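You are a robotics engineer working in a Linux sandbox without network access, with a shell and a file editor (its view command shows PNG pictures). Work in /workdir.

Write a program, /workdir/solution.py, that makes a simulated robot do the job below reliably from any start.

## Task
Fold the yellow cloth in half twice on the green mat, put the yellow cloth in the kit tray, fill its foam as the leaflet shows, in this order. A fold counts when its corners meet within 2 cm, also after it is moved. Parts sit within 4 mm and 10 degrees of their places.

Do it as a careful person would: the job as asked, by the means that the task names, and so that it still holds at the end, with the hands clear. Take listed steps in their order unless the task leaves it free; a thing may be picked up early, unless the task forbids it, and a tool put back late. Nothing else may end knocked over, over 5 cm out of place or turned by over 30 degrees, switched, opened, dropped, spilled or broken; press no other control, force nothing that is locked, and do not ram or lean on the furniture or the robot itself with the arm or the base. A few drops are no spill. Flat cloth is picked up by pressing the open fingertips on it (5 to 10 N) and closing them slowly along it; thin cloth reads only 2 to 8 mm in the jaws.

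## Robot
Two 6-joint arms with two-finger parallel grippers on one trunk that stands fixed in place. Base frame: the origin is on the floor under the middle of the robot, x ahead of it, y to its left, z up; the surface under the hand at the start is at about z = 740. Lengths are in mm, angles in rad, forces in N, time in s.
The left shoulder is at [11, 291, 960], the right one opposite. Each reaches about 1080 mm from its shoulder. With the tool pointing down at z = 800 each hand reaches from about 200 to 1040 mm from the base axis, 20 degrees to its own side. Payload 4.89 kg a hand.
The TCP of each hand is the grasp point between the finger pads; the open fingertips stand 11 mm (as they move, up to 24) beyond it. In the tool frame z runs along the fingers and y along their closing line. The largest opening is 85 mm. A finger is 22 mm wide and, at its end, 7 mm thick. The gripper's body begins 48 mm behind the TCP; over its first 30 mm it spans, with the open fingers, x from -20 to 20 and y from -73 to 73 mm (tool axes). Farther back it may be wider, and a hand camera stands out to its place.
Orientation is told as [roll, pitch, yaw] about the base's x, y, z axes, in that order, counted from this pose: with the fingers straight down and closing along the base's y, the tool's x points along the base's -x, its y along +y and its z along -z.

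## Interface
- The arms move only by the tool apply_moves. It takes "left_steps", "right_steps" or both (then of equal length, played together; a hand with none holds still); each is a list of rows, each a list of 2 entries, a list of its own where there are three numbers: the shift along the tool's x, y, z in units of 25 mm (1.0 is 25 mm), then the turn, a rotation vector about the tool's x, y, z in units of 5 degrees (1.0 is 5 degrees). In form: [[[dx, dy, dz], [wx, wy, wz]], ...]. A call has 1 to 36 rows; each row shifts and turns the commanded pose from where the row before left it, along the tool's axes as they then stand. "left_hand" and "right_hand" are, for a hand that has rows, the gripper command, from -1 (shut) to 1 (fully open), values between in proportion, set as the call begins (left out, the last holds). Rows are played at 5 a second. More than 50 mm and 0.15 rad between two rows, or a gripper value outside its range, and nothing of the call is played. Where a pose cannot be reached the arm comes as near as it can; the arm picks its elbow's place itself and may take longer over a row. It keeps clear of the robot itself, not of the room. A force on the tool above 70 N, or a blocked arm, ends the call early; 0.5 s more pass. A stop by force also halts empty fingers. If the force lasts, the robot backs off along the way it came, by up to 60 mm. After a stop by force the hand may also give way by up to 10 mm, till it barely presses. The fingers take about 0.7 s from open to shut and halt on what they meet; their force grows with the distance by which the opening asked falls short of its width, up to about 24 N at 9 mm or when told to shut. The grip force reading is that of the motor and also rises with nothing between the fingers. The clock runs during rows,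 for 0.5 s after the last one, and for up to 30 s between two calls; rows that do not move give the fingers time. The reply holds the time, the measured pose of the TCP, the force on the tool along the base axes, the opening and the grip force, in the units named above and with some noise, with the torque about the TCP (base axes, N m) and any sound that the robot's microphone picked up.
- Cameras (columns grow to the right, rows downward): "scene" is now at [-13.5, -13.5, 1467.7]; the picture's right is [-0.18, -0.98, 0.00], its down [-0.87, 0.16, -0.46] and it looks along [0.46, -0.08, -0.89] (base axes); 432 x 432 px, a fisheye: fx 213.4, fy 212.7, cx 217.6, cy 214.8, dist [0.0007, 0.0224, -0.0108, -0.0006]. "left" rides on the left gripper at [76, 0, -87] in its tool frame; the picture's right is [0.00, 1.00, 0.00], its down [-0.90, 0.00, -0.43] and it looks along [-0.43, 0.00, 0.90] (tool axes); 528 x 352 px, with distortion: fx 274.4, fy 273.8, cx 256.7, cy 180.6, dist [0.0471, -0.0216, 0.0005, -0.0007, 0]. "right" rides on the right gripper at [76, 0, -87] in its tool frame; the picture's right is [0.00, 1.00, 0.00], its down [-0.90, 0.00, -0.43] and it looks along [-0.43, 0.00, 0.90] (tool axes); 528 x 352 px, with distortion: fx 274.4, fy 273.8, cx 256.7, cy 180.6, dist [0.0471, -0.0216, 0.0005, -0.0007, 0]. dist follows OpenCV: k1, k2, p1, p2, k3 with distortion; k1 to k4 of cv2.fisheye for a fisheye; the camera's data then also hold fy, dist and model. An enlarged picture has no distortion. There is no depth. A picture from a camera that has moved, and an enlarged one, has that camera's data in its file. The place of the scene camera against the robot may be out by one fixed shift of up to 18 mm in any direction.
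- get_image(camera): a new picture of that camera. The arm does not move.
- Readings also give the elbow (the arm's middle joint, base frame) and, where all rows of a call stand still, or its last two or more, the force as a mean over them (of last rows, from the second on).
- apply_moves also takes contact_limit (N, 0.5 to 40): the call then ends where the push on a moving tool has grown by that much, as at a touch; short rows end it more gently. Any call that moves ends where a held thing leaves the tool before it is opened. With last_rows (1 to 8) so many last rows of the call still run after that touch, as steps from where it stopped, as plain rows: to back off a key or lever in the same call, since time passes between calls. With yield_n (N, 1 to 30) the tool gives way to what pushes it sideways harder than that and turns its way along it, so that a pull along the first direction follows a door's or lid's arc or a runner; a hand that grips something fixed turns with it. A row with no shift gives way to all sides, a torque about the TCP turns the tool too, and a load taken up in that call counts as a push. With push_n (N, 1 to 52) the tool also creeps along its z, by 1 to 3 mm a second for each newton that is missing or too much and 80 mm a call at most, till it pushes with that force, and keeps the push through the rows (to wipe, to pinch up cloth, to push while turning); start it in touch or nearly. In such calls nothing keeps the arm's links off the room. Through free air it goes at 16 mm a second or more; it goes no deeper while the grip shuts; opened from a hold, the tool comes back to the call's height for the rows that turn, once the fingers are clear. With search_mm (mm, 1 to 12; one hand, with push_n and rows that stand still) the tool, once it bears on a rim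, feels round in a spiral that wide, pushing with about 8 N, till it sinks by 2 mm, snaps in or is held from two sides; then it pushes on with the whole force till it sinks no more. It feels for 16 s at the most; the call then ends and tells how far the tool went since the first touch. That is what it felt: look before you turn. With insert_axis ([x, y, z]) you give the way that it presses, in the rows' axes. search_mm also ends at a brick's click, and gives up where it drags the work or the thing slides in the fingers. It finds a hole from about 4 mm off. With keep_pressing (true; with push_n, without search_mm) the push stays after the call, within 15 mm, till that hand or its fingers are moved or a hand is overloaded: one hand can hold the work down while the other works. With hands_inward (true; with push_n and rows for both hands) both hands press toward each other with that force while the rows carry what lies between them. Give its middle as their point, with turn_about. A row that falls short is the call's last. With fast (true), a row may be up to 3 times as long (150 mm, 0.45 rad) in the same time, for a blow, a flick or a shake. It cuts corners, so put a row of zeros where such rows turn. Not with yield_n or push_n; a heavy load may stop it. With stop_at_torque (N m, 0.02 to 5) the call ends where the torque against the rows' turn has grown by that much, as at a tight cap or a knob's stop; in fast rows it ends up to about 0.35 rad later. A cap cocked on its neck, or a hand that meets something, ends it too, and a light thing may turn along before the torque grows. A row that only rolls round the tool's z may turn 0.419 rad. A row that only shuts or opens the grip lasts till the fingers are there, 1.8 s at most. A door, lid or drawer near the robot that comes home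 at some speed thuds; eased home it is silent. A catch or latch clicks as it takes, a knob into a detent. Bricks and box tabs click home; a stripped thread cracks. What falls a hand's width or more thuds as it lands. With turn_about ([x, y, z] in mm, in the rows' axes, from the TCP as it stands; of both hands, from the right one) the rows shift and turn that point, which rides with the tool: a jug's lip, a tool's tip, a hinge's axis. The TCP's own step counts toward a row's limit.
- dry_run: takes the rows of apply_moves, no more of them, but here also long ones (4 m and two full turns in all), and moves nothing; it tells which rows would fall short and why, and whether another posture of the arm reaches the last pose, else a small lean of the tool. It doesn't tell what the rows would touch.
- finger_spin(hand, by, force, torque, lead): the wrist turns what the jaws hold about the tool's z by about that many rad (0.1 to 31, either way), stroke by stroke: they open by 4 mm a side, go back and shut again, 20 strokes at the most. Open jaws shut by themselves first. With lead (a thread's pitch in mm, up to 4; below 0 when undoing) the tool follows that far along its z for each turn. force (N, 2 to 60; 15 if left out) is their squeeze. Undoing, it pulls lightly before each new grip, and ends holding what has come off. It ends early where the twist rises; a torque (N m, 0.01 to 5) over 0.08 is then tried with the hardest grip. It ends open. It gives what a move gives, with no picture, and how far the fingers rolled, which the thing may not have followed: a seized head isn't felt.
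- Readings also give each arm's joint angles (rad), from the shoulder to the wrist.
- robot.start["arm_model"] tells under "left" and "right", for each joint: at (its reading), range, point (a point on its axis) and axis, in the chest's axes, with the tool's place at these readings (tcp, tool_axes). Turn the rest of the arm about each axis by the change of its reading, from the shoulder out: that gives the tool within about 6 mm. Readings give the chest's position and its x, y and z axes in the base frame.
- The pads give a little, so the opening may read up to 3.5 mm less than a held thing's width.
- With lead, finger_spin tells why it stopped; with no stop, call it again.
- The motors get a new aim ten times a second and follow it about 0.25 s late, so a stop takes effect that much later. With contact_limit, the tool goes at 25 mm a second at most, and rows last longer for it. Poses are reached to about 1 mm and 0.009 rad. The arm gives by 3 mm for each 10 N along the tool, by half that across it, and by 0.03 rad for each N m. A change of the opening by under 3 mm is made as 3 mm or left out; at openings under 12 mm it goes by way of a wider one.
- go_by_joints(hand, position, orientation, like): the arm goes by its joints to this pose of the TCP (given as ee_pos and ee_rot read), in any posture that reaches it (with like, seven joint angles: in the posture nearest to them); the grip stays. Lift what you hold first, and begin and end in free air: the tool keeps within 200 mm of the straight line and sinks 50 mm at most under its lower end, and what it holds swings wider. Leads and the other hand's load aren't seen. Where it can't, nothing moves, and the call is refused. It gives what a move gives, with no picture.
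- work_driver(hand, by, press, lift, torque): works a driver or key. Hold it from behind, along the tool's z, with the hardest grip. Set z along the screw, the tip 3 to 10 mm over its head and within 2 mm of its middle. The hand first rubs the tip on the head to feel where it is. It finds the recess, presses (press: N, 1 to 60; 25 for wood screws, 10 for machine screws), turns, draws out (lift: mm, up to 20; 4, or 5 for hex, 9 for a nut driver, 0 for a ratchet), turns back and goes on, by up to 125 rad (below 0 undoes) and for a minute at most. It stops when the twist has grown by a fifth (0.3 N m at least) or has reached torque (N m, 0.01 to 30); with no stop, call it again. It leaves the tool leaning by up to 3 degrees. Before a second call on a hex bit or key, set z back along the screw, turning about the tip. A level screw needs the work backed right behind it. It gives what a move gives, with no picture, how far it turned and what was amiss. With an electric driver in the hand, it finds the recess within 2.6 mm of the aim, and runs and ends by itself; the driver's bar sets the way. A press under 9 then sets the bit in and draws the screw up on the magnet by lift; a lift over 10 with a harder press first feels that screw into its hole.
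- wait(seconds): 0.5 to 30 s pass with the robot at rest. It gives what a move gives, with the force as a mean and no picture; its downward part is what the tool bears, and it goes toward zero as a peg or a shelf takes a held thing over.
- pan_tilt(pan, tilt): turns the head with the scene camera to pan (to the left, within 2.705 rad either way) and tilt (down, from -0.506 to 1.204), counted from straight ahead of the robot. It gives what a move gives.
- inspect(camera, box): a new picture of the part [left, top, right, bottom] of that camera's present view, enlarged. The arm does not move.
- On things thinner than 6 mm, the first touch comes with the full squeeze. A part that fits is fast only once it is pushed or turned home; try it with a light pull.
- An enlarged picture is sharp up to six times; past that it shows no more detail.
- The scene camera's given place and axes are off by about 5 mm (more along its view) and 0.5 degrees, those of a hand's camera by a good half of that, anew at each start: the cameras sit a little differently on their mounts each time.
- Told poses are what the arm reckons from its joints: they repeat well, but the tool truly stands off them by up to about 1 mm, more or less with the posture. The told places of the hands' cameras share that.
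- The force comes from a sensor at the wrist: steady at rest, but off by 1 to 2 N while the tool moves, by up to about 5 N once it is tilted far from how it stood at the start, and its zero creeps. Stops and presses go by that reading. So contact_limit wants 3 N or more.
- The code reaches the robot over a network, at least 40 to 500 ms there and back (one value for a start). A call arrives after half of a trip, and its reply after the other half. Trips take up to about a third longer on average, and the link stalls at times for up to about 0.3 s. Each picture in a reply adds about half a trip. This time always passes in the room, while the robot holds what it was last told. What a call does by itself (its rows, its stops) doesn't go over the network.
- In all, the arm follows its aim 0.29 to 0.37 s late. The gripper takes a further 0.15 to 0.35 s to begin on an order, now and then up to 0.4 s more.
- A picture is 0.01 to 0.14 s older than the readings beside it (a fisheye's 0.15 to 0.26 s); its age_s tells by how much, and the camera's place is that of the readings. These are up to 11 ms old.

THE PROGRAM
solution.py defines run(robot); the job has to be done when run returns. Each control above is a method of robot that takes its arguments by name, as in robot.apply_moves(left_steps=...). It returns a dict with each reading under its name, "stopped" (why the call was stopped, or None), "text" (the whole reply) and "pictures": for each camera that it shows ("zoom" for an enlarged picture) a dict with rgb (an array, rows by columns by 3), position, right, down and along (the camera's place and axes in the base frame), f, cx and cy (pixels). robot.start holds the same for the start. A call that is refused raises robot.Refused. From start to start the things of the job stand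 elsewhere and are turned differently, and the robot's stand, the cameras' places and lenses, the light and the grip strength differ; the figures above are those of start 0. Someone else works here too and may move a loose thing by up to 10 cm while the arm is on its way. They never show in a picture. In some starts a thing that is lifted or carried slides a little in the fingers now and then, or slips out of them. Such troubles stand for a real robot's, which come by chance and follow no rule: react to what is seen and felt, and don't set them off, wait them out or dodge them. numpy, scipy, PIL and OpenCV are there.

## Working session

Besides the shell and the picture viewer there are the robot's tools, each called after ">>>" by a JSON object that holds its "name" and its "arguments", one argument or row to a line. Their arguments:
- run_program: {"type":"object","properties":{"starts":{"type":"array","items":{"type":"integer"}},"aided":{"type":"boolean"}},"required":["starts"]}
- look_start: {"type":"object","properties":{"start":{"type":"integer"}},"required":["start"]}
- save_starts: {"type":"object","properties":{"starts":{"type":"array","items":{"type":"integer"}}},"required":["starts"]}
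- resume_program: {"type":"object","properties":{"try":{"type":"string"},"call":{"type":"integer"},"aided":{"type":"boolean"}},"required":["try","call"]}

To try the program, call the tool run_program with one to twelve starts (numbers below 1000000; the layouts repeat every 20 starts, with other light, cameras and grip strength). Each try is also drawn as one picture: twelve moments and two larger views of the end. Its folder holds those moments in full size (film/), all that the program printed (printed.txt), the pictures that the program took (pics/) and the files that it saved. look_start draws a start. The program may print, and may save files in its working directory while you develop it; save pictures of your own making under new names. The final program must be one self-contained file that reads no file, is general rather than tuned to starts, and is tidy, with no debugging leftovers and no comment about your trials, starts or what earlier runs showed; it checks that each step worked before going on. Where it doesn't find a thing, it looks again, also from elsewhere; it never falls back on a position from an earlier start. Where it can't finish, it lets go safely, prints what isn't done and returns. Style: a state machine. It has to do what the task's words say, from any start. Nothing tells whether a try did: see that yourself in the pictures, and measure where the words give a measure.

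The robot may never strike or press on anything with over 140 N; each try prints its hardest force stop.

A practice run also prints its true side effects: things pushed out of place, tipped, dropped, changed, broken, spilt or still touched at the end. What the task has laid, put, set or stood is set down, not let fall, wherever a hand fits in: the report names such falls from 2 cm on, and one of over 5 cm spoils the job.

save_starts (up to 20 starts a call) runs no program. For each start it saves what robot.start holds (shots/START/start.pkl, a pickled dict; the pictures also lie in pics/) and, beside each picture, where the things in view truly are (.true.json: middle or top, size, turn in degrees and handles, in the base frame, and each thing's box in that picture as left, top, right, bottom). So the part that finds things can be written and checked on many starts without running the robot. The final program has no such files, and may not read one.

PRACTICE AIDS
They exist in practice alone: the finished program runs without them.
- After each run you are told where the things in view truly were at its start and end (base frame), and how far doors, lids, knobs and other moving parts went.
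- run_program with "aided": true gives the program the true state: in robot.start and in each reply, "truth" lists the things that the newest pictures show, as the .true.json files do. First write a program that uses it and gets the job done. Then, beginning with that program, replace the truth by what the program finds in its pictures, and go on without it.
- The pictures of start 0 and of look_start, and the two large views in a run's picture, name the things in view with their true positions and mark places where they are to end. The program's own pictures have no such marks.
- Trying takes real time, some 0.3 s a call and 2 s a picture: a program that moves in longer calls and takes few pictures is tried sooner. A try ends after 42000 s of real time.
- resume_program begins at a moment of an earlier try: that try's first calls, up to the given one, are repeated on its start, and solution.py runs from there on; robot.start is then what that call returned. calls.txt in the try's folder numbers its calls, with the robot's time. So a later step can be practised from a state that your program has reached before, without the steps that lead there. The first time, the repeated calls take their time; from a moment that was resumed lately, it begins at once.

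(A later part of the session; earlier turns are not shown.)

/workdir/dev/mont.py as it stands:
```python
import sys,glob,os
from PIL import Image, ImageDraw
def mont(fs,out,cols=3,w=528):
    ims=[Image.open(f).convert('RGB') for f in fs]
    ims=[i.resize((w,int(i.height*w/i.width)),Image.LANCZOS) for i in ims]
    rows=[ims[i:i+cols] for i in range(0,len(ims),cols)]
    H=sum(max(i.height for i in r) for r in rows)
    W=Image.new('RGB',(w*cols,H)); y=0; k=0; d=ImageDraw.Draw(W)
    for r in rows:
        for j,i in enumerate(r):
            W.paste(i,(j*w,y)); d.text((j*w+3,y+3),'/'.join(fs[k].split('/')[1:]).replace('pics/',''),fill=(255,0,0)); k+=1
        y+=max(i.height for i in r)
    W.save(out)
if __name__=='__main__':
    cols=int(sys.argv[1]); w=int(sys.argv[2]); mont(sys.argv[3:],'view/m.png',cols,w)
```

>>> {"name": "run_program", "arguments": {
  "starts": [0,7,13],
  "aided": true
}}

```text
start 0: the program ran to its end; ended at 66 s after 48 calls; force stops 0; side effects: none; picture: runs/034_start0/film.png
truly, at the start (base frame, mm): yellow cloth middle [771.0, 245.0, 759.0], its own corners [[745.0, 285.0, 748.0], [690.0, 237.0, 745.0], [881.0, 188.0, 745.0], [884.0, 318.0, 745.0]], 31% lying open; green mat top [775.0, 180.0, 744.0], turned 90.0 degrees; kit tray top [680.0, -190.0, 744.0], turned -90.0 degrees; blue spray bottle middle [791.0, -335.0, 789.0], turned -42.0 degrees; red primer bottle middle [868.0, -366.0, 774.0], turned -27.0 degrees; green wax tube middle [481.0, -212.0, 780.0], turned 6.0 degrees; pocket squeegee middle [609.0, -345.0, 789.0], turned -90.0 degrees; felt block middle [708.0, -438.0, 770.0], turned 129.0 degrees; kit tray middle [730.0, -190.0, 755.0], turned -90.0 degrees
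truly, at the end (base frame, mm): yellow cloth middle [771.0, 245.0, 759.0], its own corners [[745.0, 285.0, 748.0], [690.0, 237.0, 745.0], [881.0, 188.0, 745.0], [884.0, 318.0, 745.0]], 31% lying open; green mat top [775.0, 180.0, 744.0], turned 90.0 degrees; kit tray top [680.0, -190.0, 744.0], turned -90.0 degrees; blue spray bottle middle [791.0, -335.0, 789.0], turned -42.0 degrees; red primer bottle middle [868.0, -366.0, 774.0], turned -27.0 degrees; green wax tube middle [481.0, -212.0, 780.0], turned 6.0 degrees; pocket squeegee middle [609.0, -345.0, 789.0], turned -90.0 degrees; felt block middle [708.0, -438.0, 770.0], turned 129.0 degrees; kit tray middle [730.0, -190.0, 755.0], turned -90.0 degrees; cleaning kit leaflet middle [1030.0, -302.0, 873.0], turned -91.0 degrees; wax tin middle [530.0, 735.0, 748.0], turned -100.0 degrees

start 7: the program crashed; ended at 42 s after 29 calls; force stops 0; side effects: none; picture: runs/034_start7/film.png
truly, at the start (base frame, mm): yellow cloth middle [765.0, 146.0, 757.0], its own corners [[730.0, 194.0, 753.0], [685.0, 139.0, 745.0], [878.0, 97.0, 745.0], [870.0, 256.0, 746.0]], 40% lying open; green mat top [775.0, 130.0, 744.0], turned 90.0 degrees; kit tray top [680.0, -240.0, 744.0], turned -90.0 degrees; blue spray bottle middle [670.0, -499.0, 789.0], turned -94.0 degrees; red primer bottle middle [824.0, -427.0, 774.0], turned 78.0 degrees; green wax tube middle [504.0, -442.0, 780.0], turned 160.0 degrees; pocket squeegee middle [609.0, -395.0, 789.0], turned -90.0 degrees; felt block middle [756.0, -433.0, 770.0], turned 24.0 degrees; kit tray middle [730.0, -240.0, 755.0], turned -90.0 degrees
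truly, at the end (base frame, mm): yellow cloth middle [765.0, 146.0, 757.0], its own corners [[730.0, 194.0, 753.0], [685.0, 139.0, 745.0], [878.0, 97.0, 745.0], [870.0, 256.0, 746.0]], 40% lying open; kit tray top [680.0, -240.0, 744.0], turned -90.0 degrees; blue spray bottle middle [670.0, -499.0, 789.0], turned -94.0 degrees; red primer bottle middle [824.0, -427.0, 774.0], turned 78.0 degrees; green wax tube middle [504.0, -442.0, 780.0], turned 160.0 degrees; pocket squeegee middle [609.0, -395.0, 789.0], turned -90.0 degrees; felt block middle [756.0, -433.0, 770.0], turned 24.0 degrees; kit tray middle [730.0, -240.0, 755.0], turned -90.0 degrees
Traceback (most recent call last):
  File "solution.py", line 480, in run
    _run(SPY)
    ~~~~^^^^^
  File "solution.py", line 422, in run
    arms.travel({'left':(at(mat+vec(-20,-30),1060),tool(0,15))},85); eyes.picture('left')
    ~~~~~~~~~~~^^^^^^^^^^^^^^^^^^^^^^^^^^^^^^^^^^^^^^^^^^^^^^^^^^^^
  File "solution.py", line 269, in travel
    self.follow(path, opening=opening)
    ~~~~~~~~~~~^^^^^^^^^^^^^^^^^^^^^^^
  File "solution.py", line 250, in follow
    return self.play(rows, opening, **options)
           ~~~~~~~~~^^^^^^^^^^^^^^^^^^^^^^^^^^
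  File "solution.py", line 233, in play
    raise StepFailed("a pose is out of reach")
<run_path>.StepFailed: a pose is out of reach

start 13: the program crashed; ended at 3 s after 4 calls; force stops 0; side effects: none; picture: runs/034_start13/film.png
truly, at the start (base frame, mm): yellow cloth middle [730.0, 157.0, 758.0], its own corners [[719.0, 199.0, 748.0], [652.0, 179.0, 745.0], [799.0, 52.0, 746.0], [872.0, 191.0, 746.0]], 34% lying open; kit tray top [630.0, -190.0, 744.0], turned -90.0 degrees; blue spray bottle middle [454.0, -323.0, 789.0], turned 55.0 degrees; red primer bottle middle [794.0, -337.0, 774.0], turned -56.0 degrees; green wax tube middle [622.0, -387.0, 780.0], turned 159.0 degrees; pocket squeegee middle [559.0, -345.0, 789.0], turned -90.0 degrees; felt block middle [703.0, -481.0, 770.0], turned -176.0 degrees; kit tray middle [680.0, -190.0, 755.0], turned -90.0 degrees; cleaning kit leaflet middle [976.0, -302.0, 873.0], turned -92.0 degrees
truly, at the end (base frame, mm): yellow cloth middle [730.0, 157.0, 758.0], its own corners [[719.0, 199.0, 748.0], [652.0, 179.0, 745.0], [799.0, 52.0, 746.0], [872.0, 191.0, 746.0]], 34% lying open; kit tray top [630.0, -190.0, 744.0], turned -90.0 degrees; blue spray bottle middle [454.0, -323.0, 789.0], turned 55.0 degrees; red primer bottle middle [794.0, -337.0, 774.0], turned -56.0 degrees; green wax tube middle [622.0, -387.0, 780.0], turned 159.0 degrees; pocket squeegee middle [559.0, -345.0, 789.0], turned -90.0 degrees; felt block middle [703.0, -481.0, 770.0], turned -176.0 degrees; kit tray middle [680.0, -190.0, 755.0], turned -90.0 degrees; cleaning kit leaflet middle [976.0, -302.0, 873.0], turned -92.0 degrees
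Traceback (most recent call last):
  File "solution.py", line 480, in run
    _run(SPY)
    ~~~~^^^^^
  File "solution.py", line 420, in run
    mat=eyes.survey(mat_green,40000); cloth=eyes.survey(yellow,5000); DEV(mat,cloth,SPY.truth['green mat_top']['top'],SPY.truth['yellow cloth']['centre'])
                                                                                    ~~~~~~~~~^^^^^^^^^^^^^^^^^
KeyError: 'green mat_top'
```

```bash
cd /workdir && tail runs/034*/res.txt; ls runs/034_start0/pics | grep png; python3 dev/mont.py 4 390 $(ls runs/034_start7/pics/*right.png | tail -n 10) $(ls runs/034_start7/pics/*left.png | tail -n 2)
```

```text
==> runs/034_start0/res.txt <==
4 [782.1 174.1] [810.8 244.3] [775.0, 180.0, 744.0] [771.0, 245.0, 759.0]
16 calibrate right [1.06, -0.54, -0.69, 0.14, 0.27, -0.27] 268 241 0.215
28 calibrate left [4.74, 0.71, 1.76, 0.35, 0.17, -0.3] 288 281 0.122

==> runs/034_start13/res.txt <==

==> runs/034_start7/res.txt <==
4 [818.5 133.5] [857.  160.3] [775.0, 130.0, 744.0] [765.0, 146.0, 757.0]
16 calibrate right [0.67, 0.17, -2.39, -0.21, 0.11, -0.18] 244 232 0.188
28 calibrate left [-3.08, 0.08, 7.59, 0.03, 0.18, -0.19] 218 205 0.15
000_left.png
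000_right.png
000_scene.png
002_scene.png
004_scene.png
008_right.png
011_right.png
015_right.png
018_right.png
023_left.png
026_left.png
030_left.png
033_left.png
036_left.png
040_right.png
044_right.png
047_right.png
051_right.png
055_right.png
058_right.png
```

View /workdir/view/m.png

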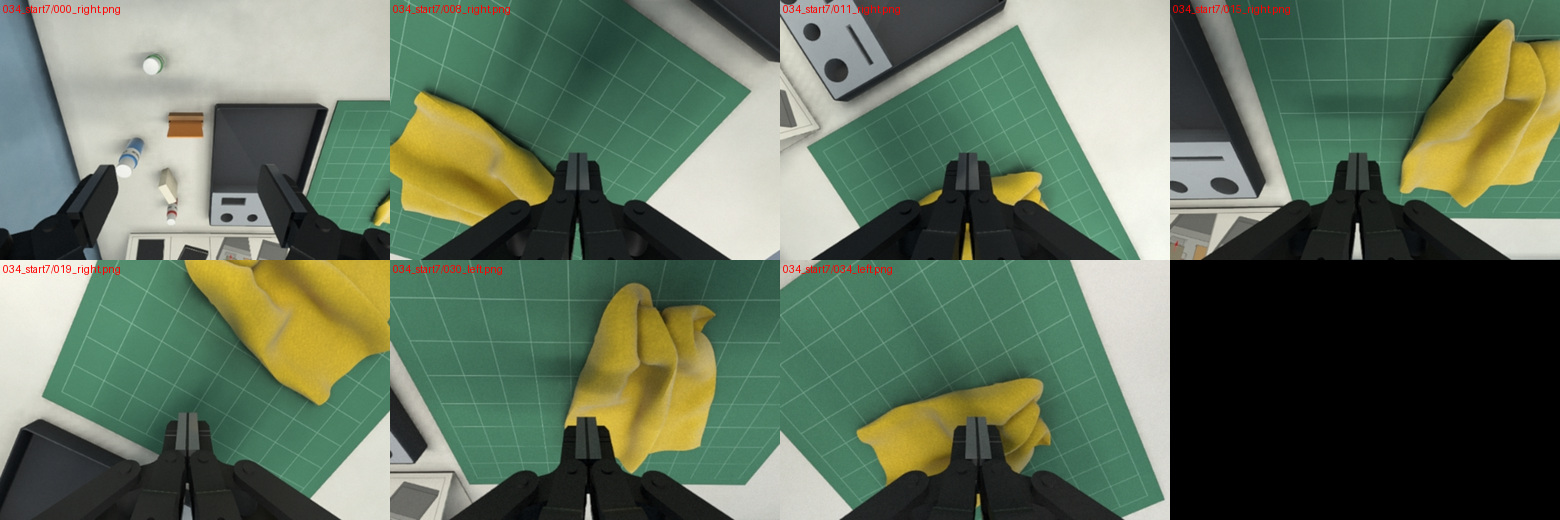

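```bash
cd /workdir && wc -l src/*.py dev/*.py && cat src/10_geometry.py src/20_motion.py
```

```text
  110 src/10_geometry.py
  161 src/20_motion.py
  146 src/30_eyes.py
   66 dev/c1.py
    9 dev/cal.py
   17 dev/e1.py
   10 dev/e2.py
   28 dev/e3.py
    2 dev/e4.py
   20 dev/e5.py
   55 dev/f1.py
   30 dev/f2.py
   15 dev/f3.py
   35 dev/f4.py
   45 dev/f5.py
   16 dev/f6.py
   27 dev/g1.py
   22 dev/g2.py
   28 dev/g3.py
   17 dev/g4.py
   61 dev/lib0.py
   15 dev/mont.py
   52 dev/old_body.py
  214 dev/old_core.py
   18 dev/t1.py
   13 dev/v1.py
   33 dev/vis0.py
   54 dev/wrap.py
 1319 total
"""Fold the yellow cloth twice, lay it in the kit tray and fill the tray's foam.

Lengths are in mm and angles in degrees. A pose is (tip, axes): the point between
the shut fingertips and the tool's axes, both in the base frame.
"""
from collections import Counter, namedtuple
from itertools import product

import cv2
import numpy as np
from scipy.optimize import least_squares
from scipy.spatial.transform import Rotation

HANDS = ("left", "right")
SIDE = {"left": 1.0, "right": -1.0}
UP = np.array([0.0, 0.0, 1.0])
TOOL_DOWN = np.diag([-1.0, 1.0, -1.0])
FULL_OPEN = 85.0
TIP = 24.0              # shut fingertips beyond the TCP
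ROW_TIME = 0.2
MAX_ROWS = 36

TABLE = 740.0
MAT = TABLE + 4
CLOTH = 300.0           # side of the open cloth
CLEAR = TABLE + 170     # fingertips pass over everything on the table from here up


class StepFailed(Exception):
    """A step did not work out."""


# ---------------------------------------------------------------- geometry

def vec(*values):
    return np.array(values, float)


def at(point, z):
    return vec(point[0], point[1], z)


def norm(v):
    return float(np.linalg.norm(v))


def unit(v):
    return np.asarray(v, float) / max(norm(v), 1e-9)


def heading(degrees):
    return vec(np.cos(np.radians(degrees)), np.sin(np.radians(degrees)))


def bearing(v):
    return float(np.degrees(np.arctan2(v[1], v[0])))


def left_of(v):
    return vec(-v[1], v[0])


def wrap(angle, period=360.0):
    return (angle + period / 2) % period - period / 2


def tool(yaw=0.0, pitch=0.0):
    """Tool axes; with no yaw the hand camera is on the robot's side of the fingers."""
    return Rotation.from_euler("yz", [pitch, yaw], degrees=True).as_matrix() @ TOOL_DOWN


def leaned(axes, toward, degrees):
    """Tool axes with the wrist leaned over in a level direction."""
    return Rotation.from_rotvec(at(left_of(unit(toward)), 0) * np.radians(degrees)).as_matrix() @ axes


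class Frame:
    """A place on the table with a direction ahead."""

    def __init__(self, origin, yaw):
        self.origin, self.yaw = np.asarray(origin, float), yaw
        self.ahead, self.left = heading(yaw), heading(yaw + 90)

    def point(self, ahead, left):
        return self.origin + ahead * self.ahead + left * self.left

    def local(self, points):
        return (points - self.origin) @ np.stack([self.ahead, self.left], 1)


def area(outline):
    return cv2.contourArea(outline.astype(np.float32))


def centroid(outline):
    moments = cv2.moments(outline.astype(np.float32))
    return vec(moments["m10"], moments["m01"]) / moments["m00"]


def extreme(outline, direction):
    return outline[np.argmax(outline @ direction)]


def box(outline, yaw=0.0):
    """The smallest rectangle round an outline: its frame, turned nearest to yaw, and its size."""
    centre, _, angle = cv2.minAreaRect(outline.astype(np.float32))
    frame = Frame(centre, yaw + wrap(angle - yaw, 90))
    return frame, np.ptp(frame.local(outline), axis=0)


# ------------------------------------------------------------------ motion

class Body:
    """Where the arms' links are for a pose of the tool."""

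    def __init__(self, start):
        model = start["arm_model"]
        self.base = {hand: vec(*model[hand]["point"][0]) + start["chest position"] for hand in HANDS}
        point, axis, tcp = (np.array(model["left"][key]) for key in ("point", "axis", "tcp"))
        self.upper_arm = norm(np.cross(point[3] - point[1], axis[1]))
        self.forearm = norm(point[4] - point[3])
        self.offset = abs((tcp - point[0]) @ axis[1])
        self.wrist = abs((point[6] - point[5]) @ axis[5])
        self.hand = abs((tcp - point[5]) @ axis[6]) + TIP

    def swing(self, hand, tip, axes):
        """The direction in which the arm points."""
        out = (tip - self.hand * axes[:, 2] - self.base[hand])[:2]
        return bearing(out) + SIDE[hand] * np.degrees(np.arcsin(min(1.0, self.offset / norm(out))))

    def joints(self, hand, tip, axes):
        """The three wrist joints from the hand inward, and the elbow."""
        across = at(heading(self.swing(hand, tip, axes) + 90), 0)
        top = tip - self.hand * axes[:, 2]
        middle = top - self.wrist * unit(np.cross(axes[:, 2], across))
        inner = middle + SIDE[hand] * self.offset * across
        span = inner - self.base[hand]
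        along = (self.upper_arm ** 2 - self.forearm ** 2 + span @ span) / (2 * norm(span))
        rise = np.sqrt(max(self.upper_arm ** 2 - along ** 2, 0.0))
        return top, middle, inner, self.base[hand] + along * unit(span) + rise * np.cross(unit(span), across)

    def numbers(self, hand, tip, axes):
        """A pose as x, y, z, the yaw within the wrist's range, and the lean toward x and y."""
        lean = unit(-axes[:2, 2]) * np.degrees(np.arccos(min(1.0, -axes[2, 2])))
        yaw = bearing(-leaned(axes, lean, -norm(lean))[:2, 0])
        swing = self.swing(hand, tip, axes)
        return vec(*tip, swing + wrap(yaw - swing), *lean)

    @staticmethod
    def pose(numbers):
        return numbers[:3], leaned(tool(numbers[3]), numbers[4:], norm(numbers[4:]))

    def reaches(self, hand, tip, axes):
        span = norm(self.joints(hand, tip, axes)[2] - self.base[hand])
        twist = self.numbers(hand, tip, axes)[3] - self.swing(hand, tip, axes)
        return span < self.upper_arm + self.forearm - 10 and abs(twist) < 168

    def balls(self, hand, tip, axes):
        """Rows of x, y, z, radius that cover the arm from the elbow to the fingers."""
        top, middle, inner, elbow = self.joints(hand, tip, axes)
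        links = [(tip - 190 * axes[:, 2], top - 20 * axes[:, 2]), (top, middle + 20 * unit(middle - top)),
                 (middle + 20 * unit(middle - inner), inner + 20 * unit(inner - middle)), (inner, elbow)]
        balls = [[*p, 56.0] for a, b in links for p in np.linspace(a, b, int(norm(b - a) / 25) + 2)]
        for x, y, z, radius in ((0, 0, 134, 42), (70, 0, 119, 35), (0, -48, 89, 25), (0, 48, 89, 25), (0, 0, 45, 25)):
            balls.append([*(tip + axes @ vec(x, y, -z)), radius])
        return np.array(balls)

    def gap(self, poses):
        """The least room between the two arms."""
        a, b = (self.balls(hand, *poses[hand]) for hand in HANDS)
        return (np.linalg.norm(a[:, None, :3] - b[None, :, :3], axis=2) - a[:, None, 3] - b[None, :, 3]).min()


class Arms:
    """Moves given in the base frame, played as the robot's rows. A path is a list of {hand: pose}."""

    LEAST_GAP = 8.0
    PARK = {hand: (vec(540, 360 * SIDE[hand], CLEAR + 60), tool(-40 * SIDE[hand])) for hand in HANDS}

    def __init__(self, robot):
        self.robot = robot
        self.reading = robot.start
        self.body = Body(robot.start)

    def axes(self, hand):
        return Rotation.from_euler("xyz", self.reading[hand + "_ee_rot"]).as_matrix() @ TOOL_DOWN

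    def tip(self, hand):
        return self.reading[hand + "_ee_pos"] + TIP * self.axes(hand)[:, 2]

    def poses(self):
        return {hand: (self.tip(hand), self.axes(hand)) for hand in HANDS}

    def width(self, hand):
        return self.reading[hand + "_width"]

    def force(self, hand):
        return vec(*self.reading[hand + "_contact_force"])

    def trace(self, path, speed=220.0, turn_rate=40.0):
        """Both hands' poses row by row, from where they are along a path, eased in and out."""
        stops = [self.poses()]
        for poses in path:
            stops.append({**stops[-1], **poses})
        numbers = np.array([[self.body.numbers(hand, *stop[hand]) for hand in HANDS] for stop in stops])
        legs = np.diff(numbers, axis=0)
        times = np.maximum(np.linalg.norm(legs[..., :3], axis=2) / speed,
                           np.linalg.norm(legs[..., 3:], axis=2) / turn_rate).max(1) + 1e-4
        count = 1
        while True:
            pace = np.minimum(1.0, 0.4 * np.minimum(np.arange(count) + 1, count - np.arange(count)))
            if pace.sum() * ROW_TIME >= times.sum():
                break
            count += 1
        marks = np.interp(np.cumsum(pace) / pace.sum() * times.sum(), [0, *np.cumsum(times)], range(len(stops)))
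        trace = [stops[0]]
        for mark in marks:
            leg = min(int(mark), len(legs) - 1)
            trace.append(dict(zip(HANDS, map(self.body.pose, numbers[leg] + (mark - leg) * legs[leg]))))
        return trace

    def is_free(self, trace):
        gaps = [self.body.gap(poses) for poses in trace]
        return min(gaps) > min(self.LEAST_GAP, gaps[0] - 3)

    def play(self, rows, opening=None, **options):
        """Play rows. A stop is told if the call asked for one, and fails the step otherwise."""
        grips = {} if opening is None else {hand + "_hand": 2 * opening / FULL_OPEN - 1 for hand in rows}
        for first in range(0, max(map(len, rows.values())), MAX_ROWS):
            steps = {hand + "_steps": rows[hand][first:first + MAX_ROWS] for hand in rows}
            self.reading = self.robot.apply_moves(**steps, **grips, **options)
            if "out of reach" in self.reading["text"]:
                raise StepFailed("a pose is out of reach")
            if self.reading["stopped"]:
                if not options:
                    raise StepFailed(self.reading["stopped"])
                break
        return self.reading["stopped"]

    def follow(self, path, speed=220.0, opening=None, **options):
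        trace = self.trace(path, speed)
        if not self.is_free(trace):
            raise StepFailed("the arms are in each other's way")
        rows = {hand: [] for poses in path for hand in poses}
        for hand, (before, after) in product(rows, zip(trace, trace[1:])):
            (tip, axes), (new_tip, new_axes) = before[hand], after[hand]
            shift = axes.T @ (new_tip - tip - TIP * (new_axes - axes)[:, 2])
            turn = Rotation.from_matrix(axes.T @ new_axes).as_rotvec(degrees=True)
            rows[hand].append([(shift / 25).tolist(), (turn / 5).tolist()])
        return self.play(rows, opening, **options)

    def shift(self, hands, offset, **options):
        return self.follow([{hand: (self.tip(hand) + offset, self.axes(hand)) for hand in hands}], **options)

    def rest(self, hands, rows, opening=None, **options):
        return self.play({hand: [[[0, 0, 0], [0, 0, 0]]] * rows for hand in hands}, opening, **options)

    def travel(self, goals, opening=None, height=CLEAR):
        """Up, across and down to the goals, by a wider way where the arms would meet."""
        def raised(poses, aside=0.0):
            return {hand: (at(poses[hand][0] + vec(0, SIDE[hand] * aside, 0), max(poses[hand][0][2], height)),
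                           poses[hand][1]) for hand in goals}

        now = self.poses()
        for way in ([], [raised(now, 70), raised(goals, 70)], [self.PARK]):
            path = [raised(now), *way, raised(goals), goals]
            if self.is_free(self.trace(path)):
                break
        self.follow(path, opening=opening)
```

```bash
cd /workdir && cat src/30_eyes.py dev/wrap.py dev/cal.py dev/last.sh
```

```text
# ----------------------------------------------------------------- cameras

def project(picture, points):
    """Pixels of base-frame points."""
    ray = np.asarray(points, float) - picture["position"]
    depth = ray @ picture["along"]
    ahead = depth > 1
    depth = np.where(ahead, depth, 1.0)
    x, y = ray @ picture["right"] / depth, ray @ picture["down"] / depth
    if picture.get("model") == "fisheye":
        radius = np.hypot(x, y) + 1e-9
        angle = np.arctan(radius)
        gain = angle * np.polyval([*picture["dist"][::-1], 1.0], angle ** 2) / radius
        x, y = x * gain, y * gain
    elif "dist" in picture:
        k1, k2, p1, p2, k3 = picture["dist"]
        r2 = np.minimum(x * x + y * y, 2.0)
        gain = np.polyval([k3, k2, k1, 1.0], r2)
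        x, y = (x * gain + 2 * p1 * x * y + p2 * (r2 + 2 * x * x),
                y * gain + p1 * (r2 + 2 * y * y) + 2 * p2 * x * y)
    column = np.where(ahead, picture["cx"] + picture["f"] * x, -1e4)
    return np.stack([column, picture["cy"] + picture.get("fy", picture["f"]) * y], -1)


def sample(picture, points):
    """The colours that a picture shows at a grid of base-frame points, and which of them it shows at all."""
    pixels = project(picture, points).astype(np.float32)
    height, width = picture["rgb"].shape[:2]
    seen = ((pixels >= 0) & (pixels <= (width - 1, height - 1))).all(-1)
    return cv2.remap(picture["rgb"].astype(np.float32), pixels, None, cv2.INTER_LINEAR), seen


class Plan:
    """A picture redrawn to scale on a level plane: rows run along x, columns along y."""

    def __init__(self, picture, centre, half, z, step=1.0):
        self.step = step
        self.origin = np.asarray(centre[:2], float) - half
        line = np.arange(int(2 * half / step) + 1) * step
        grid = np.broadcast_arrays(self.origin[0] + line[:, None], self.origin[1] + line[None, :], z)
        self.rgb, self.seen = sample(picture, np.stack(grid, -1))

    def points(self, cells):
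        """Base-frame x, y of (column, row) cells."""
        return self.origin + np.asarray(cells, float).reshape(-1, 2)[:, ::-1] * self.step

    def outlines(self, mask, least_area):
        """Outlines of a mask's patches, the largest first."""
        contours, _ = cv2.findContours(mask.astype(np.uint8), cv2.RETR_EXTERNAL, cv2.CHAIN_APPROX_NONE)
        outlines = sorted(map(self.points, contours), key=area, reverse=True)
        return [outline for outline in outlines if area(outline) > least_area]


def channels(rgb, blur=1.0):
    return cv2.split(cv2.GaussianBlur(rgb.astype(np.float32), (0, 0), blur) + 1)


def yellow(rgb):
    r, g, b = channels(rgb)
    return (r > 0.85 * g) & (r < 1.55 * g) & (b < 0.66 * g) & (g > 25)


def mat_green(rgb):
    r, g, b = channels(rgb, 2.0)
    return (g > 1.3 * r) & (g > 1.05 * b) & (g > 25)


class Eyes:
    """Pictures, those of the hand cameras corrected for how each sits on its mount."""

    def __init__(self, robot, arms):
        self.robot, self.arms = robot, arms
        self.mount = {hand: np.zeros(6) for hand in HANDS}

    @staticmethod
    def view_axes(picture):
        return np.stack([picture[key] for key in ("right", "down", "along")], 1)

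    def corrected(self, picture, mount):
        axes = self.view_axes(picture)
        right, down, along = (axes @ Rotation.from_rotvec(mount[3:], degrees=True).as_matrix()).T
        return dict(picture, position=picture["position"] + axes @ mount[:3], right=right, down=down, along=along)

    def picture(self, hand):
        return self.corrected(self.robot.get_image(camera=hand)["pictures"][hand], self.mount[hand])

    def survey(self, colour, least_area):
        """The middle of the largest patch of a colour on the table, found with the head camera."""
        for pan, tilt in ((0.0, 0.9), (0.5, 0.8), (-0.5, 0.8)):
            self.robot.pan_tilt(pan=pan, tilt=tilt)
            plan = Plan(self.robot.get_image(camera="scene")["pictures"]["scene"], vec(700, 0), 520, MAT, 2.0)
            for outline in plan.outlines(colour(plan.rgb), least_area):
                return centroid(cv2.convexHull(outline.astype(np.float32)))
            self.arms.travel(self.arms.PARK)
        raise StepFailed(f"nothing {colour.__name__.replace('_', ' ')} is in sight")

    def calibrate(self, hand, spot):
        """Find the mount's error that makes the mat's lines agree in pictures from several sides."""
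        self.mount[hand] = np.zeros(6)
        views = []
        for yaw, pitch, height in ((-120, 0, 110), (-60, 20, 210), (0, -10, 110), (60, 10, 130)):
            pose = at(spot, MAT + height), tool(SIDE[hand] * yaw, pitch)
            self.arms.travel({**self.arms.PARK, hand: pose}, 0, MAT + 110 if views else CLEAR)
            self.arms.rest([hand], 1)
            picture = self.picture(hand)
            plan = Plan(picture, spot, 220, MAT, 0.5)
            views.append((picture, plan.points(self.crossings(plan))))

        def on_mat(picture, points, mount):
            new = self.corrected(picture, mount)
            rays = np.insert(points, 2, MAT, 1) - picture["position"]
            rays = rays @ self.view_axes(picture) @ self.view_axes(new).T
            return (new["position"] + rays * (MAT - new["position"][2]) / rays[:, 2:])[:, :2]

        pairs = [(i, j, np.argwhere(np.linalg.norm(views[i][1][:, None] - views[j][1], axis=2) < 22))
                 for i in range(len(views)) for j in range(i)]

        def misfit(mount):
            points = [on_mat(*view, mount) for view in views]
            errors = [points[i][match[:, 0]] - points[j][match[:, 1]] for i, j, match in pairs]
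            return np.concatenate([np.concatenate(errors).ravel(), mount[:3] / 15, mount[3:] / 1.5])

        fit = least_squares(misfit, least_squares(misfit, np.zeros(6), loss="soft_l1").x, loss="cauchy", f_scale=0.3)
        DEV("calibrate", hand, fit.x.round(2).tolist(), len(fit.fun), np.sum(np.abs(fit.fun) < 0.5), np.median(np.abs(fit.fun)).round(3))
        if np.sum(np.abs(fit.fun) < 0.5) < 40:
            raise StepFailed(f"the {hand} camera sees too little of the mat")
        self.mount[hand] = fit.x

    @staticmethod
    def crossings(plan):
        """The cells where the mat's lines cross."""
        grey = np.log(plan.rgb.sum(2) + 10)
        lines = cv2.GaussianBlur(grey, (0, 0), 3)
        xx, xy, yy = (cv2.Sobel(lines, cv2.CV_32F, 2 - order, order) for order in range(3))
        peak = -(xx + yy) / 2 - np.hypot((xx - yy) / 2, xy)
        on_mat = cv2.erode(mat_green(plan.rgb).astype(np.uint8), np.ones((31, 31)), borderValue=0) > 0
        tops = (peak == cv2.dilate(peak, np.ones((81, 81)))) & on_mat
        cells = []
        for row, column in np.argwhere(tops & (peak > 0.4 * np.max(peak[tops], initial=0))):
            near = lines[row - 1:row + 2, column - 1:column + 2]
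            slope = vec(near[1, 2] - near[1, 0], near[2, 1] - near[0, 1]) / 2
            bend = vec(near[1, 2] + near[1, 0], near[2, 1] + near[0, 1]) - 2 * near[1, 1]
            cells.append(vec(column, row) - slope / bend)
        return cells




# ---- dev wrapper
import sys as _sys, os as _os, time as _time, pickle as _pickle, traceback as _tb
np.set_printoptions(precision=1,suppress=True,linewidth=200)
_LOG=None; _RES=None; SPY=None
def LOG(*a):
    print(*a,file=_LOG,flush=True)
def DEV(*a):
    a=[round(float(v),1) if isinstance(v,float) and abs(v)>1 else v for v in a]
    if SPY is None: return print(*a)
    print(SPY.n,*a,file=_RES,flush=True); LOG('##',*a)
def TRUE():
    C=SPY.corners()
    return f"{C.astype(int).tolist()} top {SPY.truth['yellow cloth']['top_z']:.0f} sp {max(norm(p-q) for p in C for q in C):.0f}".replace(', ',',') if len(C) else ''
class Spy:
    def __init__(s,r):
        s._r=r; s.start=dict(r.start); s.Refused=r.Refused; s.n=0; s.t0=_time.time(); s.truth={}; s._t(r.start); s.hist=[]; s.time=0
        if 'arm_model' not in s.start or 'left_ee_pos' not in s.start:
            s.start=dict(s.wait(seconds=0.5)); s.start['arm_model']=_pickle.load(open('/workdir/shots/0/start.pkl','rb'))['arm_model']
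    def _t(s,r):
        for t in r.get('truth') or []: s.truth[t['name']+('_top' if 'top' in t else '')]=t
    def corners(s):
        return np.array(s.truth['yellow cloth']['own_corners']) if 'yellow cloth' in s.truth else np.zeros((0,3))
    def __getattr__(s,name):
        def call(**kw):
            st=[f.name for f in _tb.extract_stack()[:-1] if f.name not in('play','follow','go','shift','rest','run','_run','<module>','call','_run_code','_run_module_as_main','main')][-3:]
            r=getattr(s._r,name)(**kw); s.n+=1; s._t(r); s.time=r.get('time',s.time)
            o={k:(len(v) if k.endswith('steps') else (round(v,2) if isinstance(v,float) else v)) for k,v in kw.items()}
            line=f"{s.n} t={s.time} r={_time.time()-s.t0:.0f} {'>'.join(st)} {name if name!='apply_moves' else ''} {str(o).replace(chr(39),'')}"
            for h in HANDS:
                if h+'_steps' in kw and h+'_ee_pos' in r:
                    line+=f"\n     {h[0]} {r[h+'_ee_pos']} {np.degrees(r[h+'_ee_rot'])} F{r[h+'_contact_force']} w{r[h+'_width']} g{r[h+'_grasp_force']}"
            if r.get('stopped'): line+='\n     STOP '+r['stopped'][:160]
            for l in r['text'].split('\n'):
                if 'sound' in l or 'heard' in l or 'reach' in l or 'search' in l or name=='dry_run': line+='\n     '+l
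            if name=='apply_moves' and r.get('truth') and len(s.corners()): line+="\n     C "+TRUE()
            LOG(line)
            for p in r.get('pictures',{}).values():
                _pickle.dump(dict(pic=p,truth=dict(s.truth),reading=s.hist[-1] if s.hist else None,where=st),open(f'p{s.n:03d}.pkl','wb'))
            if 'left_ee_pos' in r: s.hist=[{k:v for k,v in r.items() if k!='pictures'}]
            return r
        return call
def SAVE(plan,name,marks=()):
    if SPY is None: return
    o=np.clip(plan.rgb,0,255).astype(np.uint8).copy()
    for ms,col in((SPY.corners(),(255,0,0)),(marks,(0,0,255))):
        for q in ms: cv2.circle(o,tuple(int(round(v)) for v in ((np.array(q[:2])-plan.origin)/plan.step)[::-1]),5,col,2)
    cv2.imwrite(f'o{SPY.n:03d}_{name}.png',o[::-1,::-1,::-1])
_run=run
def run(robot):
    global _LOG,_RES,SPY
    _LOG=open('log.txt','w'); _RES=open('res.txt','w'); SPY=Spy(robot); LOG(_os.getcwd())
    _run(SPY)
def run(robot):
    arms=Arms(robot); eyes=Eyes(robot,arms)
    mat=eyes.survey(mat_green,40000); cloth=eyes.survey(yellow,5000); DEV(mat,cloth,SPY.truth['green mat_top']['top'],SPY.truth['yellow cloth']['centre'])
    eyes.calibrate('right',mat+vec(-90,-130)); eyes.calibrate('left',mat+vec(-90,-50))
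    arms.travel({'left':(at(mat+vec(-20,-30),1060),tool(0,15))},85); eyes.picture('left')
    _pickle.dump(eyes.mount,open('mount.pkl','wb'))
    tray=vec(*SPY.truth['kit tray']['centre'][:2])
    for dx,dy,z,yaw,p in((100,0,880,0,10),(100,0,880,90,0),(0,-130,1020,0,15),(-150,-130,1020,0,15),(-50,-170,1000,-90,0),(-50,-200,930,-90,-20)):
        arms.travel({**arms.PARK,'right':(at(tray+vec(dx,dy),z),tool(yaw,p))},85); arms.rest(['right'],1); eyes.picture('right')
#!/bin/bash
# usage: last.sh cols width
n=$(ls runs | tail -1 | cut -d_ -f1)
for d in runs/${n}_*; do echo $d; cat $d/res.txt; grep -i "reach\|STOP\|sound" $d/log.txt | cut -c1-160; done
python3 dev/mont.py ${1:-4} ${2:-390} runs/${n}_*/o*.png
```

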